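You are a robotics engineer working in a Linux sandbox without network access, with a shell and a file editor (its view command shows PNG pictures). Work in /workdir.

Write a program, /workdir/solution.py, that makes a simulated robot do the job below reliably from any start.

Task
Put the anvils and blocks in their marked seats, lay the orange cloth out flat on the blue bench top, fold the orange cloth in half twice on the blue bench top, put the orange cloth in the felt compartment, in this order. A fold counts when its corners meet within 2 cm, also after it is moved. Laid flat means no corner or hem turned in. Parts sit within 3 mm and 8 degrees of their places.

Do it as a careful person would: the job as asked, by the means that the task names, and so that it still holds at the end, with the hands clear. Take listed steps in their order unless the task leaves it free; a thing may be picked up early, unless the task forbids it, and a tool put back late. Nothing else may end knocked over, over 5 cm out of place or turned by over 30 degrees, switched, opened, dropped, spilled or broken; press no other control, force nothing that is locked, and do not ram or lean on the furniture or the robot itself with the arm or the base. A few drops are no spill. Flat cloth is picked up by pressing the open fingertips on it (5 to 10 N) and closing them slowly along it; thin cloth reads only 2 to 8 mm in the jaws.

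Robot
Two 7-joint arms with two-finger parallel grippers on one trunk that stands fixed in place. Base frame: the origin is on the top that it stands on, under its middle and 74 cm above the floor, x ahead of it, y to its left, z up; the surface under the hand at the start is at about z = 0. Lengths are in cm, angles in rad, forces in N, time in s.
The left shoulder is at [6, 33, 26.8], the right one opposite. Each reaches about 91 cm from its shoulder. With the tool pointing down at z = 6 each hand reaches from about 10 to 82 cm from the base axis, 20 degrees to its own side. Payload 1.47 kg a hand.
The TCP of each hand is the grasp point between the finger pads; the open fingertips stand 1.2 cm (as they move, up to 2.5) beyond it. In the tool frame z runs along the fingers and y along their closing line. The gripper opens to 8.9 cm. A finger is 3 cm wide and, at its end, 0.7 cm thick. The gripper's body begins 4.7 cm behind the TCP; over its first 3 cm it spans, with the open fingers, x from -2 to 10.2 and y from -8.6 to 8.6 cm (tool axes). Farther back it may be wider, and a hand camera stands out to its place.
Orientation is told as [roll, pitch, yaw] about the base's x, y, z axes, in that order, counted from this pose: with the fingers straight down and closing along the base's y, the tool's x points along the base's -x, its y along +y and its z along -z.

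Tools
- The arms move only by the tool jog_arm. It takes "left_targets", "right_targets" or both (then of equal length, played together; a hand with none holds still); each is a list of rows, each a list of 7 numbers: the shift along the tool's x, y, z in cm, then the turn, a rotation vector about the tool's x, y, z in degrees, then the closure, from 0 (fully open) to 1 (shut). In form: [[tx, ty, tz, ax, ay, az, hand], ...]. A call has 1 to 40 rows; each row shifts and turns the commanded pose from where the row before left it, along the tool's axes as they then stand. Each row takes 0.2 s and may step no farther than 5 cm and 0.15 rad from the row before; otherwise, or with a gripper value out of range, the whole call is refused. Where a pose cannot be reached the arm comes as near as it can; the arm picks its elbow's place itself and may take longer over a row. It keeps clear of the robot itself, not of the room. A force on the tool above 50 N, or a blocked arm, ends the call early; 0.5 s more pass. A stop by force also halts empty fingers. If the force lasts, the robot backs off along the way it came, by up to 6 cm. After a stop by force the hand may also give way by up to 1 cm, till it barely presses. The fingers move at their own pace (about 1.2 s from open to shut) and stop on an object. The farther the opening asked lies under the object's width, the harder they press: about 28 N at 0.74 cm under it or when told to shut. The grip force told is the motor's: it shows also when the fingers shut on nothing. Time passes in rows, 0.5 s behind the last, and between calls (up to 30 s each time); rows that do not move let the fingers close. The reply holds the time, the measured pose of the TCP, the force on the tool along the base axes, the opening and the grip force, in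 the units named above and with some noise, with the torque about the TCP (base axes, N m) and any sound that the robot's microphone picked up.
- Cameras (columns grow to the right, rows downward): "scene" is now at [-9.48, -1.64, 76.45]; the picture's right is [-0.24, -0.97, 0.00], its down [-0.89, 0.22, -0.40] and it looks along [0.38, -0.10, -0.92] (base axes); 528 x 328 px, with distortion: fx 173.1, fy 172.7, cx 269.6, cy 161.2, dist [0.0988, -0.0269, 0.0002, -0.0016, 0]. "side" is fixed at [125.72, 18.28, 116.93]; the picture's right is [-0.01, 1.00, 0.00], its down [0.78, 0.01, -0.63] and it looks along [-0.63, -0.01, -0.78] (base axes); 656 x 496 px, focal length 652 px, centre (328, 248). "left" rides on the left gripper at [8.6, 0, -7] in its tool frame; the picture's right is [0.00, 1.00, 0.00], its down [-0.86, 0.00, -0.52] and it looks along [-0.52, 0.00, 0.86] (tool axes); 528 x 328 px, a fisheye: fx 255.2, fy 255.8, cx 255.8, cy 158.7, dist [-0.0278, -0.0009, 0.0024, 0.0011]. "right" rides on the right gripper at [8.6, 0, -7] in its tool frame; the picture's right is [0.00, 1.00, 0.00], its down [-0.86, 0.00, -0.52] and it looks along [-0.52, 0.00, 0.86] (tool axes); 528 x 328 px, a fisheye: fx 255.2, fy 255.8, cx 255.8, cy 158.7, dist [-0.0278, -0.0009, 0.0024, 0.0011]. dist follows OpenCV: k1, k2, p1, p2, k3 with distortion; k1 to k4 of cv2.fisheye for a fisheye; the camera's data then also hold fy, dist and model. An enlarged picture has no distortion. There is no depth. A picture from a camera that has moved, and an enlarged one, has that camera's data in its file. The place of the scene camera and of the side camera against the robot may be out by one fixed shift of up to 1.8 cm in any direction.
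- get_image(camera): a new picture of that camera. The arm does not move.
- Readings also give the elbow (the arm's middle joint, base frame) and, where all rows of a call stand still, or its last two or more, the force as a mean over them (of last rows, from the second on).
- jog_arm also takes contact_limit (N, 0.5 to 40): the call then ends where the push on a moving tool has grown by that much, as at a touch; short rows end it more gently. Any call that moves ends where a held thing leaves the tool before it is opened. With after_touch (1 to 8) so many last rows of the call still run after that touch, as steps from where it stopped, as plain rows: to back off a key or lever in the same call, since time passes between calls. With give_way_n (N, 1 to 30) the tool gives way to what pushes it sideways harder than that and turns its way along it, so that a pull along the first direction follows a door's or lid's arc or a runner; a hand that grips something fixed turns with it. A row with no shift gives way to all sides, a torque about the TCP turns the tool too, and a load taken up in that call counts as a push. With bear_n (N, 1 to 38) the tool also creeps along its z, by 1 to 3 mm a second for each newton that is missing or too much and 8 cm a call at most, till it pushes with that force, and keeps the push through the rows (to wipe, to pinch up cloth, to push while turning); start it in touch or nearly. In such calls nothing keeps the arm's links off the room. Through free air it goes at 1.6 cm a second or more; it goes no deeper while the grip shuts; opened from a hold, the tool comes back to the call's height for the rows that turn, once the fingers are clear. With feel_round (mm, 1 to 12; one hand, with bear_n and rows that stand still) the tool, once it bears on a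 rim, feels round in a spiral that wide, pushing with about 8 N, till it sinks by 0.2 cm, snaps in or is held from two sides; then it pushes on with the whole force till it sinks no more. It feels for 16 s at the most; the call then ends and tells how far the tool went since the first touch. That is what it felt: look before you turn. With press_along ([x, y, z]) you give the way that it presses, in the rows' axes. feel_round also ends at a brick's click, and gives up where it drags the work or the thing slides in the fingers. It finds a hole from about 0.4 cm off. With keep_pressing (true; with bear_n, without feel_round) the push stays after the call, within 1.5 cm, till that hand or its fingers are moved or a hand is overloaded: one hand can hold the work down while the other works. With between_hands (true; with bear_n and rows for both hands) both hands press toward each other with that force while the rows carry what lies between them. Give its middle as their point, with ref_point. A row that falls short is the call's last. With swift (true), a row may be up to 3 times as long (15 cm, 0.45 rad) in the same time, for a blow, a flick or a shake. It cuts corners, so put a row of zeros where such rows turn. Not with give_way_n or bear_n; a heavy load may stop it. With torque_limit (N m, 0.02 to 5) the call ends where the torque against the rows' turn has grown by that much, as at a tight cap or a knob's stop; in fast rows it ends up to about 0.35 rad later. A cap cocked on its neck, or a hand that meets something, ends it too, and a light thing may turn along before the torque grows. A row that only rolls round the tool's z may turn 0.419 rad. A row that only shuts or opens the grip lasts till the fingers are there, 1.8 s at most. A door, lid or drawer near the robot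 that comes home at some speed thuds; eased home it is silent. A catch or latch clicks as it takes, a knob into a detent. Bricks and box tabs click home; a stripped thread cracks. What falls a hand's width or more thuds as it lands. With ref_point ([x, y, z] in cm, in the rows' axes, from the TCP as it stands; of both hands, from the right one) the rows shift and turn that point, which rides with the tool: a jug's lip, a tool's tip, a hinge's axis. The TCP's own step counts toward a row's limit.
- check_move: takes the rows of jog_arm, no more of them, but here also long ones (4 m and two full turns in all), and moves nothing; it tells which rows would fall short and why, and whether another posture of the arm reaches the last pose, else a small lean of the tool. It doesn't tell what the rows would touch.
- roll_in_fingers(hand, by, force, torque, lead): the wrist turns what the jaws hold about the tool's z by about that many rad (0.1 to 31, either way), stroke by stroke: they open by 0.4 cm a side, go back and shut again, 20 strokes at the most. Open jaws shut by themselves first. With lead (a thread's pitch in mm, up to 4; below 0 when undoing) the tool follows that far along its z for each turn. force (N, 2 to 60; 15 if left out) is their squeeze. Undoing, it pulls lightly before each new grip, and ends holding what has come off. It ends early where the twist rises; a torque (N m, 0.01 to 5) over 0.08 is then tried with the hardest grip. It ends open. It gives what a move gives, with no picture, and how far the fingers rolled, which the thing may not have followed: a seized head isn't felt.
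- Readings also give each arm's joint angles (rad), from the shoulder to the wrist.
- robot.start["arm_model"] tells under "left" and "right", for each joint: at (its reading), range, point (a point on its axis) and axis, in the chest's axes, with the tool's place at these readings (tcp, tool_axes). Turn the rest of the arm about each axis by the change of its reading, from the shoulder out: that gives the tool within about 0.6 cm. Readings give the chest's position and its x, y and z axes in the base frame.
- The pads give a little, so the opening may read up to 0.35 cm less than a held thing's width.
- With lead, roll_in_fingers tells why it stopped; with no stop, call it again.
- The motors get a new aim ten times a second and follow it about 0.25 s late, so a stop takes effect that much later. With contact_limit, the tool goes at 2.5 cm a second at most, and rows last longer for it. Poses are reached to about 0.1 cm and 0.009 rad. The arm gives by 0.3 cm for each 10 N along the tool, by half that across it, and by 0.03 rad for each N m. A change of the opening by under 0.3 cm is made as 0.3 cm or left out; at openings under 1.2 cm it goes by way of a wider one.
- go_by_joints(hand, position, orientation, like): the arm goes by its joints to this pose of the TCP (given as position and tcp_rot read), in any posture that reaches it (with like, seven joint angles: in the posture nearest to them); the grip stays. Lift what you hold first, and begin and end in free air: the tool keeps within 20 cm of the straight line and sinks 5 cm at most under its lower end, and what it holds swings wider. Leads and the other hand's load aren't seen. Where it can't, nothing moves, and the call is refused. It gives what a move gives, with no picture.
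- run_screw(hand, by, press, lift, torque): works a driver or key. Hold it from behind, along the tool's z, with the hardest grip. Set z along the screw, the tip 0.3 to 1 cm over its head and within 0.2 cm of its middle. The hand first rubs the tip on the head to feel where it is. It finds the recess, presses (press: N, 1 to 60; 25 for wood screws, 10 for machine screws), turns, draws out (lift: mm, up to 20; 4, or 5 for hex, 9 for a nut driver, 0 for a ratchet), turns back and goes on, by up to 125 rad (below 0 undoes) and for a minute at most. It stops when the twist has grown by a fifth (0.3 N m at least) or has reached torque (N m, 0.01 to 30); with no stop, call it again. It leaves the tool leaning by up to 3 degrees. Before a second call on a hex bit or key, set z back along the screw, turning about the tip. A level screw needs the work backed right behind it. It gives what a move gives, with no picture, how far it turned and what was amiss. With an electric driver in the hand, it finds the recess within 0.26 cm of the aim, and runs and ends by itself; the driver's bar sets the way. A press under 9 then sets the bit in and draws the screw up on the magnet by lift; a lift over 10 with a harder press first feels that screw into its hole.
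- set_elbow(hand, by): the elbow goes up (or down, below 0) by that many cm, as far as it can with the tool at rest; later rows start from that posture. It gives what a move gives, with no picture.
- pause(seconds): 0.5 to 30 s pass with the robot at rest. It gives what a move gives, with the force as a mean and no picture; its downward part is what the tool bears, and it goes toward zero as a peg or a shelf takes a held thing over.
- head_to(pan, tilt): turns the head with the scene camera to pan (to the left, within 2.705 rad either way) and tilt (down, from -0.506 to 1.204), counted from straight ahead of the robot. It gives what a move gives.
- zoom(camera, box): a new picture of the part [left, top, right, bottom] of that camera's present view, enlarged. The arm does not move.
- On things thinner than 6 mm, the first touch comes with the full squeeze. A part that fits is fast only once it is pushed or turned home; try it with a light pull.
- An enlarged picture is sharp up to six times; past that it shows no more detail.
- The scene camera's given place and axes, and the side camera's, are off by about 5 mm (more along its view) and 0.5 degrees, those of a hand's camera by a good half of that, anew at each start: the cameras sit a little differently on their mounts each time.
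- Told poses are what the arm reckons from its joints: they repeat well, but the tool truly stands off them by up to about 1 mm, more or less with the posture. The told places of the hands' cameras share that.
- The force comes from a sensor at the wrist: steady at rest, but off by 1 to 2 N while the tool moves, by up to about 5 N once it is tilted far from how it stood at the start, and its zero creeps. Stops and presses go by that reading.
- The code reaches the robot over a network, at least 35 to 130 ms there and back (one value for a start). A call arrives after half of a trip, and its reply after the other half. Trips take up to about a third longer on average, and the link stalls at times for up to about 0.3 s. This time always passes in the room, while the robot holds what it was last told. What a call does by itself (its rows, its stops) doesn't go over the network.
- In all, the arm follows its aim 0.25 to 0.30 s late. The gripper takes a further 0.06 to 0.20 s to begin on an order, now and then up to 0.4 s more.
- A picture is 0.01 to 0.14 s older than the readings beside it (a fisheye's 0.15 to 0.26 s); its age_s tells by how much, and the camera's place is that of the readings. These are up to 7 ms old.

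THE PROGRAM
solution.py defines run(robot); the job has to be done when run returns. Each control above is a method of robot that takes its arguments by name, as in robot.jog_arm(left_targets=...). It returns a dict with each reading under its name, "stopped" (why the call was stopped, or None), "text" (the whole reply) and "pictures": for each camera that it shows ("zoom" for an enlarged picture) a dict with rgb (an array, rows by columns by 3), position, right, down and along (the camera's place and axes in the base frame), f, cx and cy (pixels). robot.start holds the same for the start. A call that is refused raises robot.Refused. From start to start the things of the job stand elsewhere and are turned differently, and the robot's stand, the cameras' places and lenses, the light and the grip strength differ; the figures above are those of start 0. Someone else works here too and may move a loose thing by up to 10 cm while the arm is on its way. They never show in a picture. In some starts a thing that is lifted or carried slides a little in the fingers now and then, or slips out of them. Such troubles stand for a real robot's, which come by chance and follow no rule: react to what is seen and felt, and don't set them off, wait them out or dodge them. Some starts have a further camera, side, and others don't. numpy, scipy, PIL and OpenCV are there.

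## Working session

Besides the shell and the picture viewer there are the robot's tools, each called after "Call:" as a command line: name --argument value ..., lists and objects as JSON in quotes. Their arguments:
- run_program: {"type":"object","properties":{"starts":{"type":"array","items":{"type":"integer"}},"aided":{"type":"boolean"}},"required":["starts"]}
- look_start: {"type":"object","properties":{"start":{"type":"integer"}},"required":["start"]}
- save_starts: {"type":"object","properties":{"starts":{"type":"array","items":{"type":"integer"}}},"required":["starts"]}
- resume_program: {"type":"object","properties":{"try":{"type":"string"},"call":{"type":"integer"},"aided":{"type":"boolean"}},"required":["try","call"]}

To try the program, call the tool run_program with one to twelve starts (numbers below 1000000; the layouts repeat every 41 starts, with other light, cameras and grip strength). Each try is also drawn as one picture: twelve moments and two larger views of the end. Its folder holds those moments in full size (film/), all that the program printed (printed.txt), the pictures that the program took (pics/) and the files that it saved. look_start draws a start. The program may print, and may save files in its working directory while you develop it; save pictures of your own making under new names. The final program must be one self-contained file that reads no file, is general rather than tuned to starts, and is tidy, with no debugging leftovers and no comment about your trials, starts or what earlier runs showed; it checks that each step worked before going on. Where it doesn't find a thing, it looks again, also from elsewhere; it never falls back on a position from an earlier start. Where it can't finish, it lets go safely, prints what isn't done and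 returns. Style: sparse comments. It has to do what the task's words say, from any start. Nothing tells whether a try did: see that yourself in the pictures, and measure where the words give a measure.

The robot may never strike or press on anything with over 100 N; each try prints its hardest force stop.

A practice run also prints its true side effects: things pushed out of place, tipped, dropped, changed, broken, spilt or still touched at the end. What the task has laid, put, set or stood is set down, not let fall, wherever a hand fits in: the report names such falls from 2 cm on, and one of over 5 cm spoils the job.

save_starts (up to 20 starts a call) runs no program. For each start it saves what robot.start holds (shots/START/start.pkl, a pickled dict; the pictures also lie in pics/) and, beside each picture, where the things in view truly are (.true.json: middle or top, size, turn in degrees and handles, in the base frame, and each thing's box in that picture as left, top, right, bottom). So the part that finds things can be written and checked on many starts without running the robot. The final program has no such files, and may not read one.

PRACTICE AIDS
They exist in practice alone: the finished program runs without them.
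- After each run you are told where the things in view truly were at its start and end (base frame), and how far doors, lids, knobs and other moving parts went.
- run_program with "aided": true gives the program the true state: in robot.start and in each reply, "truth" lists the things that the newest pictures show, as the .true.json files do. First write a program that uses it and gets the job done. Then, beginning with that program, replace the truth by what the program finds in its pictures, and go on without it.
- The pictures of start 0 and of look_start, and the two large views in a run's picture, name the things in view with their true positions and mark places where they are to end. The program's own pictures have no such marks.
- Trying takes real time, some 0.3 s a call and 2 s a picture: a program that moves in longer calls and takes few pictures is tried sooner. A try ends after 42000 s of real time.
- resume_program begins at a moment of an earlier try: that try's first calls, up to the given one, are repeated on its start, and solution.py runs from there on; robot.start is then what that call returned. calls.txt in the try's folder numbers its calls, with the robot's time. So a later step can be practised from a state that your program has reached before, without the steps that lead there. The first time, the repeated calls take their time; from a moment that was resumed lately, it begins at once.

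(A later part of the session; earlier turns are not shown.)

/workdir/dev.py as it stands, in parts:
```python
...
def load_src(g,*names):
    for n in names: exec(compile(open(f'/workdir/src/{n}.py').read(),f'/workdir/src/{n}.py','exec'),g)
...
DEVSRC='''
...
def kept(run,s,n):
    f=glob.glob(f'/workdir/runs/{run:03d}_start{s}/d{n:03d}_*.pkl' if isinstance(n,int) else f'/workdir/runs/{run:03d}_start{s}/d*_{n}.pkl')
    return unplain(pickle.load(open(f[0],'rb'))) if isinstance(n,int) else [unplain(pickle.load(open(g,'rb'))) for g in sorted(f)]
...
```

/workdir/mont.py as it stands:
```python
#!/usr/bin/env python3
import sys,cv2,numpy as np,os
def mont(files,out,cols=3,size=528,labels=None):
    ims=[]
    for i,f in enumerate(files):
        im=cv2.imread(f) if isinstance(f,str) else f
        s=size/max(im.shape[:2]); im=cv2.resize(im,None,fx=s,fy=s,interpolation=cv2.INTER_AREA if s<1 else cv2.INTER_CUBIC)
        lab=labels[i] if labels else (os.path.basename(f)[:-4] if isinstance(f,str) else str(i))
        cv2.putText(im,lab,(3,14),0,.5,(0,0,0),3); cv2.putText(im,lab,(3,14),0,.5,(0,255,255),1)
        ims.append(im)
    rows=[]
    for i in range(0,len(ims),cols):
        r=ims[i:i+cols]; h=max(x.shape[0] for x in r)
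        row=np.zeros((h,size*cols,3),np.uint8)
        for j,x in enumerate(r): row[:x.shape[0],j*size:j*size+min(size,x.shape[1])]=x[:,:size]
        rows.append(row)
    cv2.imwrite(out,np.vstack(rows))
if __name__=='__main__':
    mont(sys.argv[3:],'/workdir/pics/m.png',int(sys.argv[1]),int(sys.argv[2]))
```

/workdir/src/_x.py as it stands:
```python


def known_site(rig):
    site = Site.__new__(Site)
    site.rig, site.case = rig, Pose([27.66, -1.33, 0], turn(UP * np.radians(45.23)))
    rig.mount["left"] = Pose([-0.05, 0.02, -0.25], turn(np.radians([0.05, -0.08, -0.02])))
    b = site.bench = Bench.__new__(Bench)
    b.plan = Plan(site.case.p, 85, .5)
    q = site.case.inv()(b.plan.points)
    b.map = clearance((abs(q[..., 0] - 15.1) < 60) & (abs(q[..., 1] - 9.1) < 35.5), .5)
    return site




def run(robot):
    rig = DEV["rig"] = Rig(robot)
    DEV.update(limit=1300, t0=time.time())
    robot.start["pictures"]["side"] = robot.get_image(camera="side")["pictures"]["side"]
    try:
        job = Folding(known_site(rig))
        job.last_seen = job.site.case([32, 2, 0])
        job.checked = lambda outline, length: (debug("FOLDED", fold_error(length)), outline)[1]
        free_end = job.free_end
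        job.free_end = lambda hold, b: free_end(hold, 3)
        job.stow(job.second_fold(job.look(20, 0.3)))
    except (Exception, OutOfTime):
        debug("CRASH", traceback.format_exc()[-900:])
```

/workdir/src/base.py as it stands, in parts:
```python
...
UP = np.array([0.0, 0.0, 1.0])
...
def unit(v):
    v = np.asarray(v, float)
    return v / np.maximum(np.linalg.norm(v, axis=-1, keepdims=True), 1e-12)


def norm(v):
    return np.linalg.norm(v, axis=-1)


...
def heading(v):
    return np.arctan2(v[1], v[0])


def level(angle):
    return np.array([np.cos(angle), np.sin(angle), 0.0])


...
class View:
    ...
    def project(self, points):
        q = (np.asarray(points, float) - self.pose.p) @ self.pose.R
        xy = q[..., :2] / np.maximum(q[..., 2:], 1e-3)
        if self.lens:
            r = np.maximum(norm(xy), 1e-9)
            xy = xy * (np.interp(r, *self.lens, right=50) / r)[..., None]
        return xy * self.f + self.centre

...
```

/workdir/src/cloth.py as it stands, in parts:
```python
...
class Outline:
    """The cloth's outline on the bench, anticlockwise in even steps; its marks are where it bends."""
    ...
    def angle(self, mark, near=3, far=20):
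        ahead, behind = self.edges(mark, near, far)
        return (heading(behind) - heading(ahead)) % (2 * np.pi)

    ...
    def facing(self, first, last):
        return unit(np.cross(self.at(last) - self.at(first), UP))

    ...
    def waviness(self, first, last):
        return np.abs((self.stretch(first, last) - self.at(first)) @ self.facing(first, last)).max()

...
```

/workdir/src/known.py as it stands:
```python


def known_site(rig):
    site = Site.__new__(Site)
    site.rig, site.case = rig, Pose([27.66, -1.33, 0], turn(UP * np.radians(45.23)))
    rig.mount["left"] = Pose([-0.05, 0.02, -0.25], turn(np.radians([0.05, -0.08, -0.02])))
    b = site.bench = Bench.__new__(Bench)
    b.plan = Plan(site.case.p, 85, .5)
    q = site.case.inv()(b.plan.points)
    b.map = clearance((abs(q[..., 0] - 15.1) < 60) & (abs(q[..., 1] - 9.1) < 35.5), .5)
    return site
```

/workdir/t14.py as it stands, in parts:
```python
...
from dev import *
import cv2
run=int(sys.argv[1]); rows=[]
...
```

View /workdir/pics/m.png

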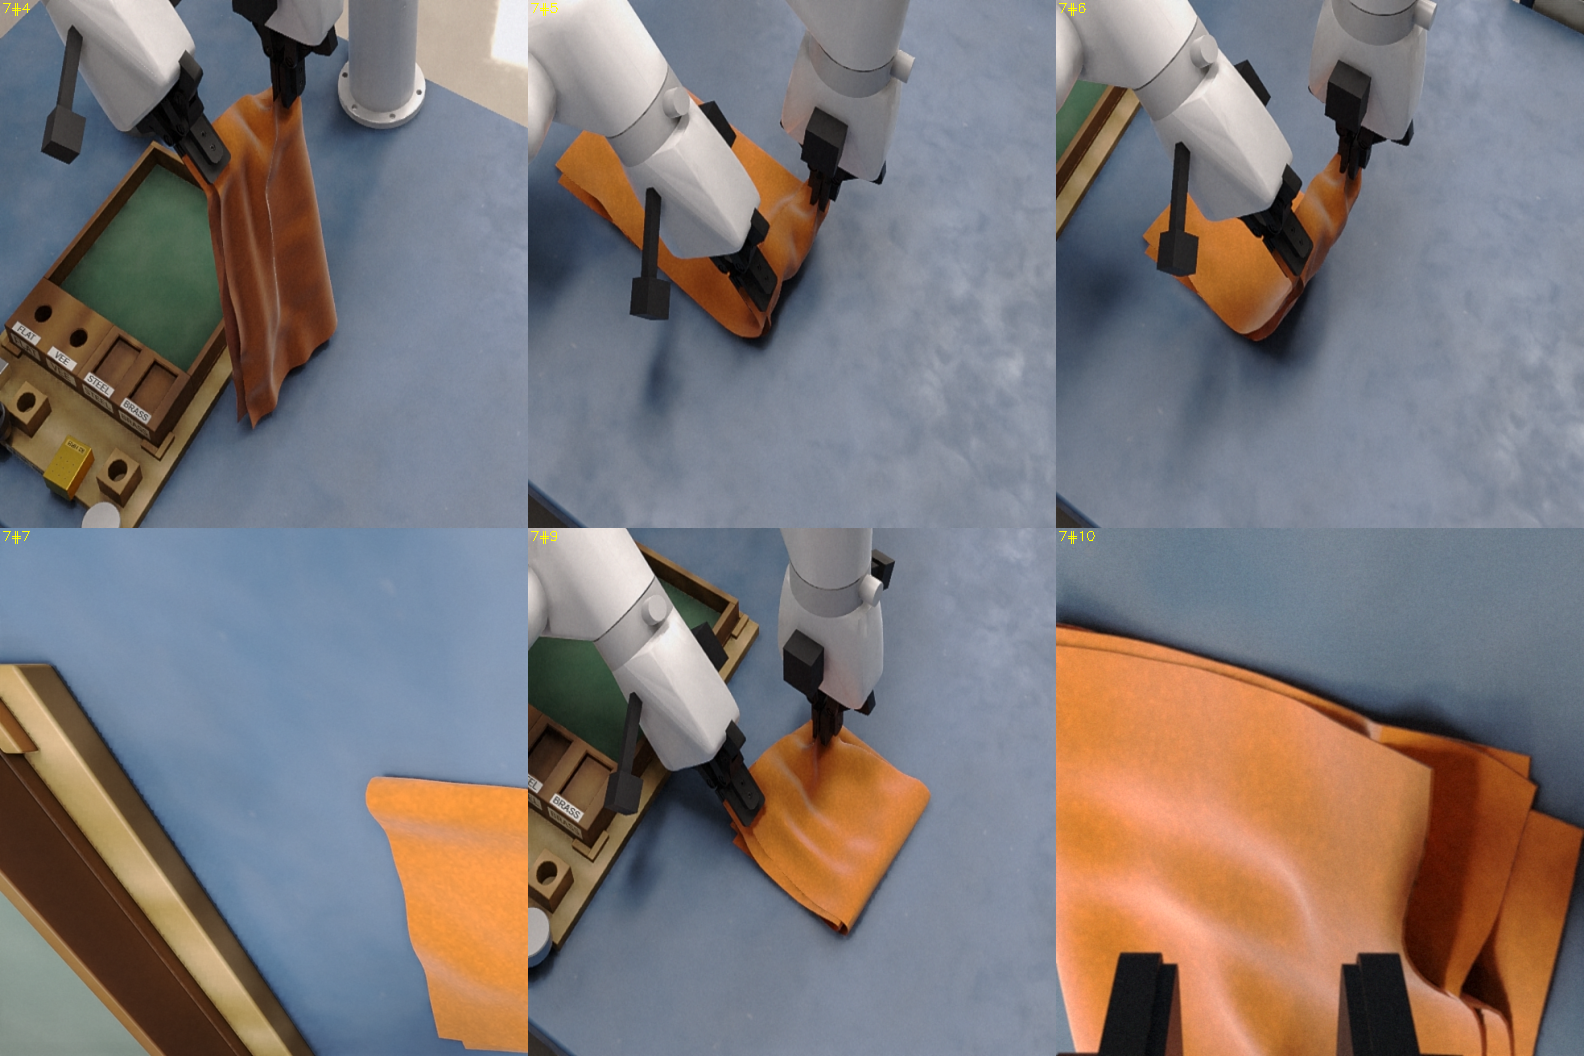

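```bash
cd /workdir; sed -i 's/^import cv2$/load_src(globals(),"base","shapes","vision","survey","cloth"); exec(DEVSRC)/' t14.py; python t14.py 25 3 4 5 6 8 9 10 11 12 13 22 && cp pics/m.png pics/corners.png
```

```text
(no output)
```

View /workdir/pics/corners.png

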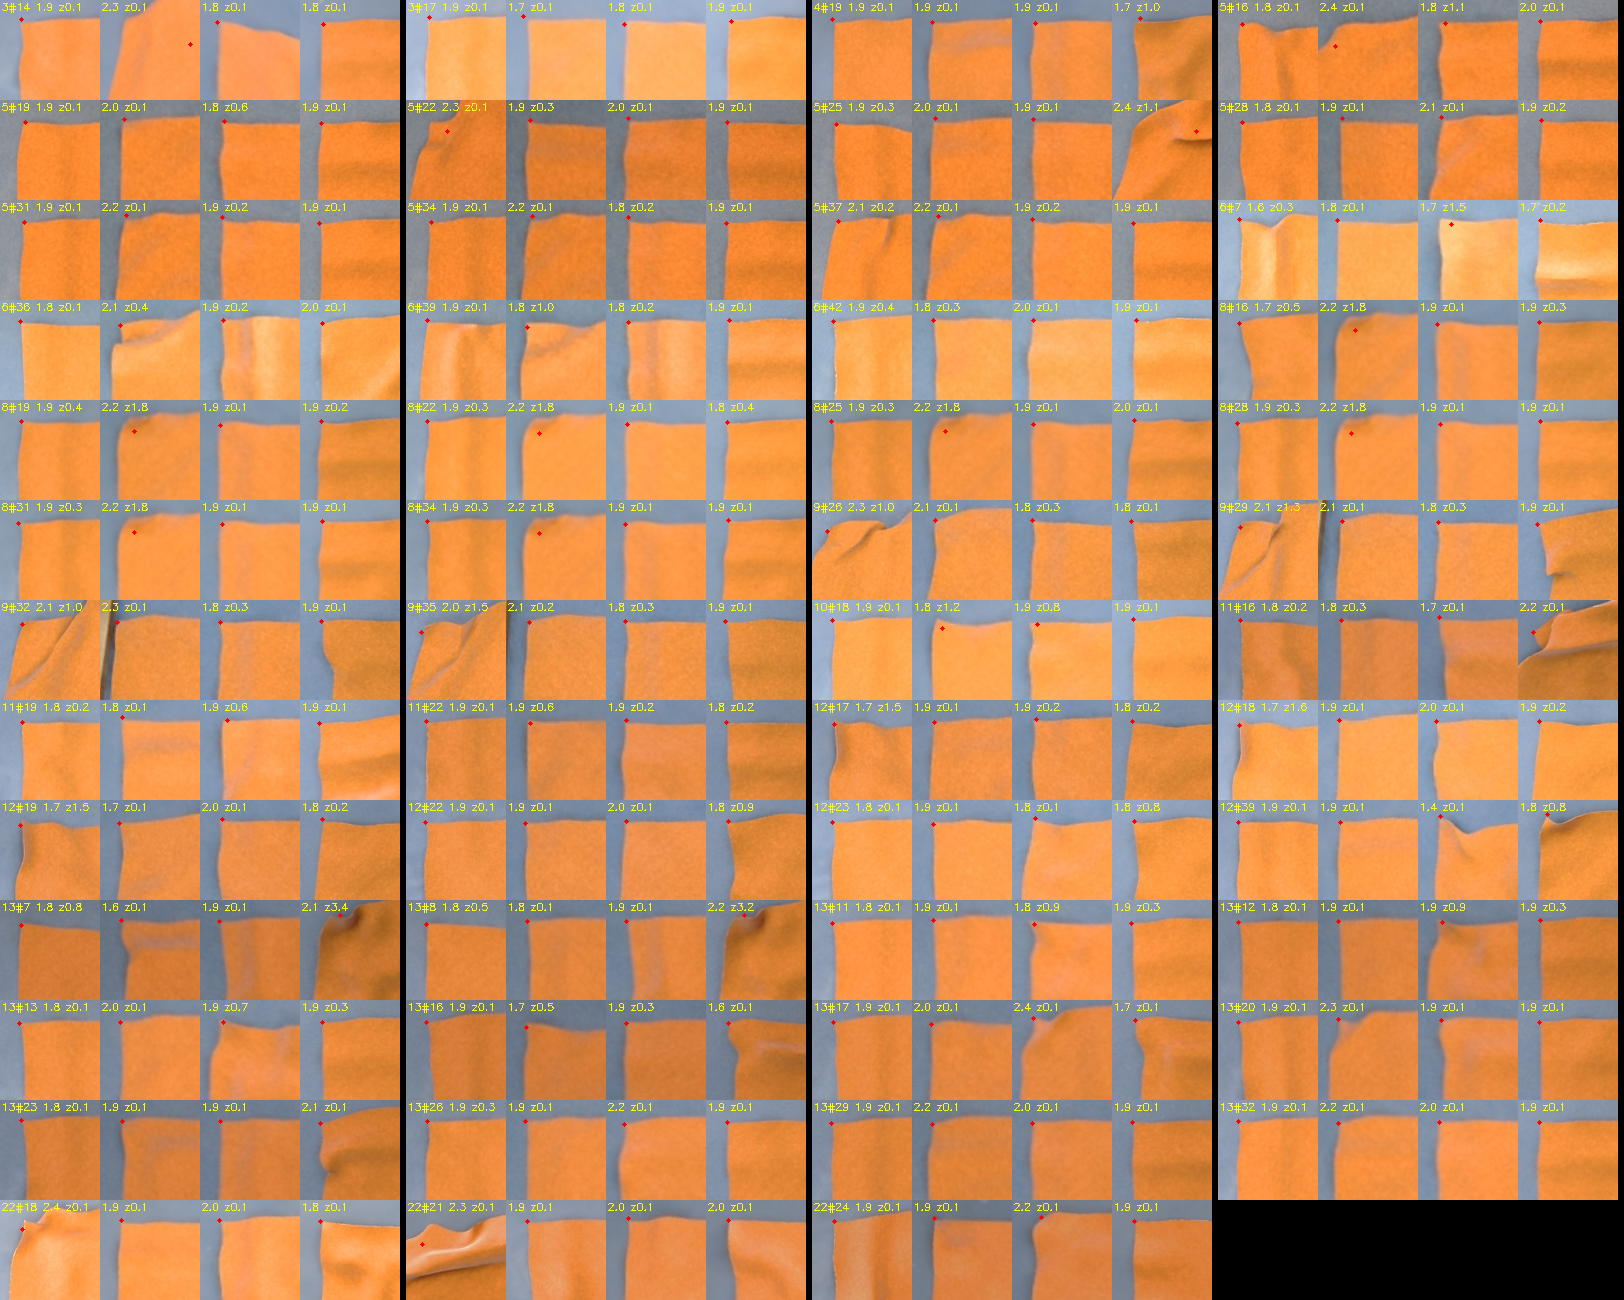

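```bash
cd /workdir; cat looks.py | head -30; python looks.py 025 165 7 9 12 22 4 10 && cp pics/m.png pics/looks.png; cat > t15.py <<'EOF'
from dev import *
load_src(globals(),"base","shapes","vision","survey","cloth"); exec(DEVSRC)
run=int(sys.argv[1])
def square(o):
    ways=np.array([o.facing(*s) for s in o.sides]); yaw=np.angle(np.exp(4j*heading(ways.T)).sum())/4
    ways=np.array([level(yaw+k*np.pi/2) for k in range(4)]); reach=np.percentile((o.points-o.middle)@ways.T,86,0)
    corners=o.middle+ways*reach[:,None]+np.roll(ways*reach[:,None],1,0)
    diag=unit(ways+np.roll(ways,1,0))
    return corners,diag,np.array([((c-o.points)@d).min() for c,d in zip(corners,diag)]),reach
for s in map(int,sys.argv[2:]):
    for f in sorted(glob.glob(f'runs/{run:03d}_start{s}/d*_look.pkl')):
        n=int(f.split('/d')[-1][:3]); d=kept(run,s,n)
        v=d['view']; o=Outline(v,v.project(d['outline']+UP*d['z']),d['z'])
        if o.area<900: continue
        t=[t for t in d['truth'] if t['name']=='orange cloth'][0]; T=np.array(t['own_corners'])
        C,D,cut,r=square(o); true=np.array([(c-T[norm(T-c).argmin()])@dd for c,dd in zip(C,D)])
        print(s,n,int(o.area),t['lies_open'],t['top_z'],(r[:2]+r[2:]).round(1),cut.round(1),true.round(1),'wav %.1f'%max(o.waviness(*s) for s in o.sides))
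EOF
python t15.py 25 3 4 5 6 8 9 10 11 12 13 22
```

```text
"""looks.py run size start... : rectified look pictures per start with true corners"""
from dev import *
load_src(globals(),'base','shapes','vision','survey'); exec(DEVSRC)
run,size=int(sys.argv[1]),int(sys.argv[2]); rows=[]
N=1600//size
for a in sys.argv[3:]:
    s,lo=map(int,(a+":0").split(":")[:2])
    row=[]
    for f in sorted(glob.glob(f"runs/{run:03d}_start{s}/d*_look.pkl"))[lo:lo+N]:
        d=unplain(pickle.load(open(f,'rb'))); v=d['view']; case=d['case']
        T=[t for t in d['truth'] or [] if t['name']=='orange cloth']
        o=d['outline']; c=case.inv()((o.max(0)+o.min(0))/2) if o is not None else FELT
        half=21 if o is not None and norm(o.max(0)-o.min(0))>33 else 14
        g=(pixel_grid([size,size])/size*2-1)*half
        P=case(np.dstack([c[0]+g[...,0],c[1]-g[...,1],0*g[...,0]+c[2]]))
        im=np.ascontiguousarray(sample(v.rgb,v.project(P))[...,::-1])
        for t in T:
            for i,q in enumerate(case.inv()(t['own_corners'])):
                x,y=int(((q[0]-c[0])/half+1)*size/2),int(((c[1]-q[1])/half+1)*size/2)
                cv2.circle(im,(x,y),2,(255,255,255),-1); cv2.putText(im,str(i),(x+3,y-3),0,.35,(255,255,255),1)
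        cv2.putText(im,f'{s}#{int(f.split("/")[-1][1:4])} {c[0]:.0f},{c[1]:.0f} h{half}',(2,12),0,.4,(0,255,255),1)
        row.append(im)
    rows.append(row)
n=max(map(len,rows))
cv2.imwrite('pics/m.png',np.vstack([np.hstack(r+[np.zeros((size,size,3),np.uint8)]*(n-len(r))) for r in rows]))
3 14 930 0.94 1.3 [30.7 30.5] [-0.1  0.5  0.4  4.4] [-0.5  0.3 -0.1  9.6] wav 5.1
3 17 965 0.98 0.7 [31.1 30.9] [0.5 0.2 0.5 0.5] [-0.4 -0.2  0.3  0. ] wav 0.8
4 19 936 0.94 1.2 [30.3 30.9] [0.8 0.1 0.8 0.5] [ 0.4 -0.1  0.6 -0.1] wav 0.9
5 16 948 0.95 1.1 [30.8 30.8] [1.8 0.3 0.7 0.3] [2.7 0.4 0.4 0.2] wav 2.2
5 19 973 0.98 0.8 [31.3 31. ] [0.8 0.3 0.6 0.3] [0.4 0.1 0.3 0.2] wav 0.9
5 22 969 0.97 1.0 [31.  31.6] [0.5 0.7 0.2 2.9] [ 0.2  0.1 -0.1  4.3] wav 2.4
5 25 910 0.92 1.6 [29.4 31.3] [ 0.7  0.3  3.7 -0.7] [ 0.2 -0.3  7.8 -0.7] wav 2.4
5 28 973 0.98 0.7 [31.2 31.4] [1.2 0.2 0.9 0.2] [ 0.6 -0.1  0.7 -0.2] wav 0.9
5 31 976 0.99 0.7 [31.4 31.1] [0.3 0.6 0.6 1.1] [-0.3  0.2  0.5  0.7] wav 0.9
5 34 976 0.99 0.7 [31.4 31.1] [0.2 0.6 0.7 1.1] [-0.3  0.3  0.6  0.7] wav 0.9
5 37 962 0.97 1.5 [30.8 31.4] [1.1 0.3 0.4 1.5] [ 0.6 -0.3  0.2  1.4] wav 0.9
6 7 941 0.95 1.6 [30.4 31. ] [0.3 0.3 0.4 0.8] [-0.3  0.7 -0.   0.3] wav 0.8
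6 36 930 0.95 1.3 [30.9 30.3] [0.1 0.9 0.1 1.5] [-0.2  0.7 -0.4  1.3] wav 0.8
6 39 951 0.96 1.3 [31.1 30.7] [0.1 0.5 0.9 0.6] [-0.2  0.2  0.5  0.6] wav 1.0
6 42 976 0.99 0.6 [31.3 31.1] [0.7 0.2 0.6 0.4] [ 0.3 -0.1  0.2 -0.1] wav 0.7
8 16 949 0.96 1.8 [31.2 30.3] [0.3 0.1 0.5 1.2] [-0.  -0.3  0.2  2.2] wav 1.3
8 19 979 0.99 1.8 [31.3 31.3] [1.1 0.4 0.7 0.4] [2.  0.2 0.3 0. ] wav 1.0
8 22 975 0.99 1.8 [31.1 31.4] [1.1 0.3 0.6 0.8] [2.  0.  0.3 0.3] wav 0.9
8 25 975 0.99 1.8 [31.1 31.3] [1.1 0.4 0.8 0.3] [ 2.   0.1  0.4 -0.1] wav 1.0
8 28 977 0.99 1.8 [31.3 31.3] [1.  0.2 0.4 0.7] [2.  0.1 0.1 0.2] wav 0.9
8 31 973 0.99 1.8 [31.1 31.3] [1.  0.3 0.6 0.5] [2.  0.2 0.3 0. ] wav 0.9
8 34 977 0.98 1.8 [31.2 31.3] [1.  0.4 0.7 0.4] [ 2.   0.1  0.3 -0.1] wav 1.0
9 26 934 0.95 1.5 [30.5 30.9] [1.2 0.5 0.3 2.4] [ 0.9  0.  -0.2  2.3] wav 1.9
9 29 933 0.95 1.8 [31.2 30.3] [0.3 0.9 2.7 0.9] [-0.1  0.5  2.7  0.7] wav 2.2
9 32 924 0.94 1.6 [31.2 30.1] [ 0.5 -0.   3.   1.1] [ 0.1 -0.4  2.9  0.5] wav 2.0
9 35 956 0.97 2.1 [31.4 30.9] [0.5 0.2 2.4 0.9] [ 0.  -0.3  2.3  0.6] wav 1.5
10 18 971 0.99 1.2 [31.1 31.2] [0.5 0.3 0.6 0.4] [ 0.5 -0.2  0.1  0.8] wav 0.7
11 16 918 0.94 2.2 [31.1 30.2] [0.2 3.9 0.1 0.4] [-0.3  3.8 -0.2  0.1] wav 2.2
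11 19 941 0.96 1.7 [30.4 31. ] [0.1 0.5 1.  0.4] [-0.4  0.4  0.7  0.1] wav 0.9
11 22 983 1.0 0.7 [31.5 31.3] [0.6 0.4 0.2 0.5] [ 0.5 -0.1 -0.1  0.1] wav 0.8
12 17 939 0.95 1.5 [30.4 30.9] [1.  0.4 1.  0.2] [0.7 0.1 0.6 0. ] wav 1.2
12 18 946 0.97 1.6 [30.7 30.8] [0.9 0.5 0.9 0.3] [ 0.4 -0.1  0.5  0.1] wav 1.0
12 19 942 0.96 1.5 [30.5 30.9] [0.9 0.3 0.9 0.3] [ 0.5 -0.2  0.5  0.1] wav 1.0
12 22 957 0.97 0.9 [30.8 31.1] [0.8 0.4 0.7 0.3] [ 0.4  0.   0.3 -0. ] wav 0.9
12 23 957 0.96 0.9 [31.  30.9] [1.1 0.2 0.6 0.1] [ 0.6 -0.2  0.3 -0.1] wav 0.9
12 39 941 0.96 1.6 [30.5 30.9] [0.6 0.4 1.1 0.3] [ 0.3 -0.2  0.8 -0.1] wav 1.1
13 7 928 0.93 3.4 [30.4 30.8] [0.4 0.4 2.2 0.4] [-0.1 -0.1  2.6  0.2] wav 2.1
13 8 946 0.95 3.2 [30.7 31. ] [0.3 0.3 2.  0.3] [-0.1 -0.1  2.3  0.1] wav 1.8
13 11 974 0.99 1.1 [31.1 31.3] [0.4 0.4 0.3 0.6] [ 0.3  0.1 -0.1  0.1] wav 0.7
13 12 971 0.98 1.2 [31.4 31. ] [0.5 1.  0.4 0.2] [ 0.1  0.8  0.  -0.2] wav 1.1
13 13 961 0.98 1.6 [31.1 30.9] [0.8 0.8 0.3 0.2] [ 0.4  0.6 -0.  -0.2] wav 1.1
13 16 941 0.95 1.3 [30.2 31.2] [0.2 0.4 0.2 0.6] [ 0.1  0.  -0.1  0.3] wav 1.1
13 17 950 0.97 1.1 [30.6 31.2] [0.3 1.5 0.2 0.8] [-0.   0.9 -0.   0.4] wav 1.1
13 20 961 0.98 0.9 [30.9 31. ] [1.3 0.4 0.3 0.4] [ 0.7  0.1 -0.  -0. ] wav 0.9
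13 23 949 0.96 1.4 [31.  30.5] [0.5 1.  0.6 0.4] [0.  0.7 0.2 0. ] wav 1.1
13 26 978 0.99 1.0 [31.4 31.1] [0.6 0.7 0.4 0.6] [0.1 0.4 0.  0.3] wav 0.9
13 29 976 0.97 0.8 [31.1 31.4] [0.8 0.5 0.3 0.8] [ 0.5  0.2 -0.1  0.4] wav 0.7
13 32 982 0.98 0.7 [31.4 31.2] [0.5 0.3 0.7 0.7] [ 0.1 -0.   0.2  0.4] wav 0.8
22 18 932 0.96 1.5 [30.4 30.7] [0.5 0.6 0.5 1.6] [0.  0.1 0.1 1.7] wav 1.2
22 21 915 0.93 2.3 [29.4 31.1] [ 0.6  0.5  2.2 -0.5] [ 0.1  0.1  3.4 -0.9] wav 2.9
22 24 963 0.97 1.3 [31.2 30.9] [0.8 0.3 0.9 0.6] [ 0.6 -0.1  0.5  0.1] wav 1.0
```

View /workdir/pics/looks.png

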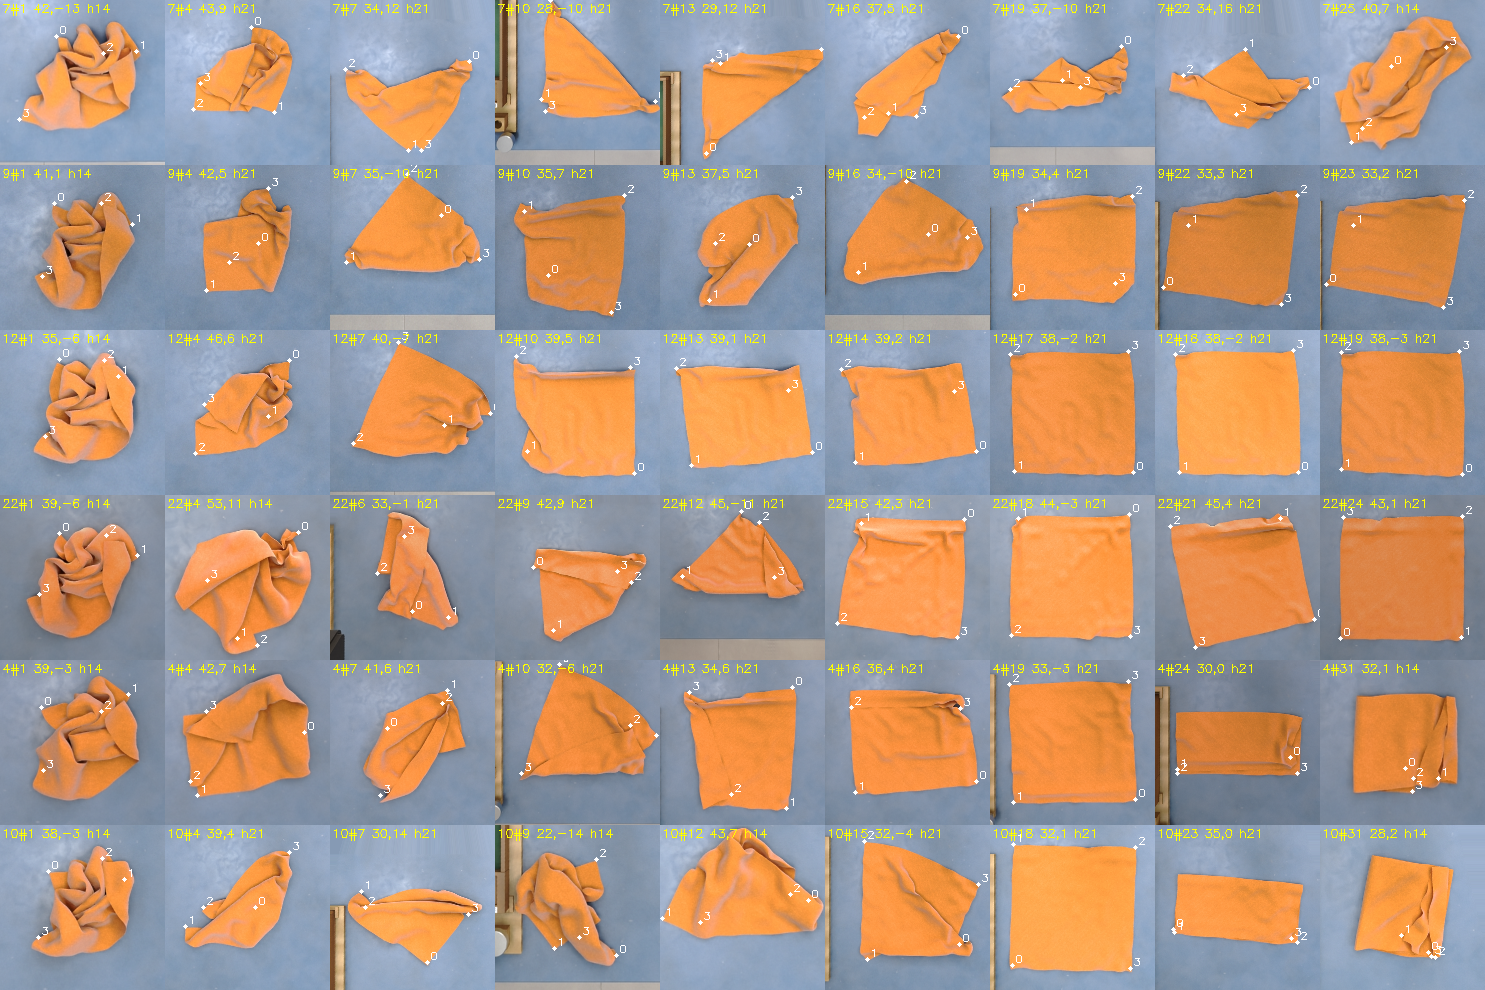

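```bash
cd /workdir; ls; wc -l src/*; cat build.sh bx.sh
```

```text
__pycache__
a.txt
b.txt
build.sh
bx.sh
cal.pkl
dev.py
helds.py
looks.py
mock.py
mock4.py
mock5.py
mont.py
pics
pin.py
queue.txt
runs
seq.py
shots
solution.py
src
start0
t1.py
t10.py
t11.py
t12.py
t13.py
t14.py
t15.py
t2.py
t3.py
t4.py
t5.py
t6.py
t7.py
t8.py
t9.py
tab.py
tops.py
truths.py
    28 src/_x.py
   302 src/base.py
   702 src/cloth.py
   249 src/cloth_v1.txt
   443 src/cloth_v2.txt
   654 src/cloth_v3.txt
   650 src/cloth_v4.txt
    98 src/devhooks.py
    44 src/exp1.py
    21 src/exp2.py
    17 src/exp3.py
   132 src/exp4.py
    59 src/exp5.py
    50 src/exp6.py
    23 src/exp7.py
    49 src/exp8.py
    15 src/exp9.py
    13 src/known.py
   321 src/parts.py
    16 src/run_cloth.py
    10 src/run_parts.py
    25 src/run_res.py
   168 src/shapes.py
   269 src/survey.py
   181 src/vision.py
  4539 total
#!/bin/bash
# usage: build.sh main-file [more modules]
cd /workdir/src
m=$1
C=""; [ -f cloth.py ] && C=cloth.py
cat base.py shapes.py vision.py survey.py parts.py $C devhooks.py $m.py > ../solution.py
python -m pyflakes ../solution.py 2>/dev/null || python -m py_compile ../solution.py
#!/bin/bash
cd /workdir; cat src/known.py src/$1.py > src/_x.py; ./build.sh _x
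```

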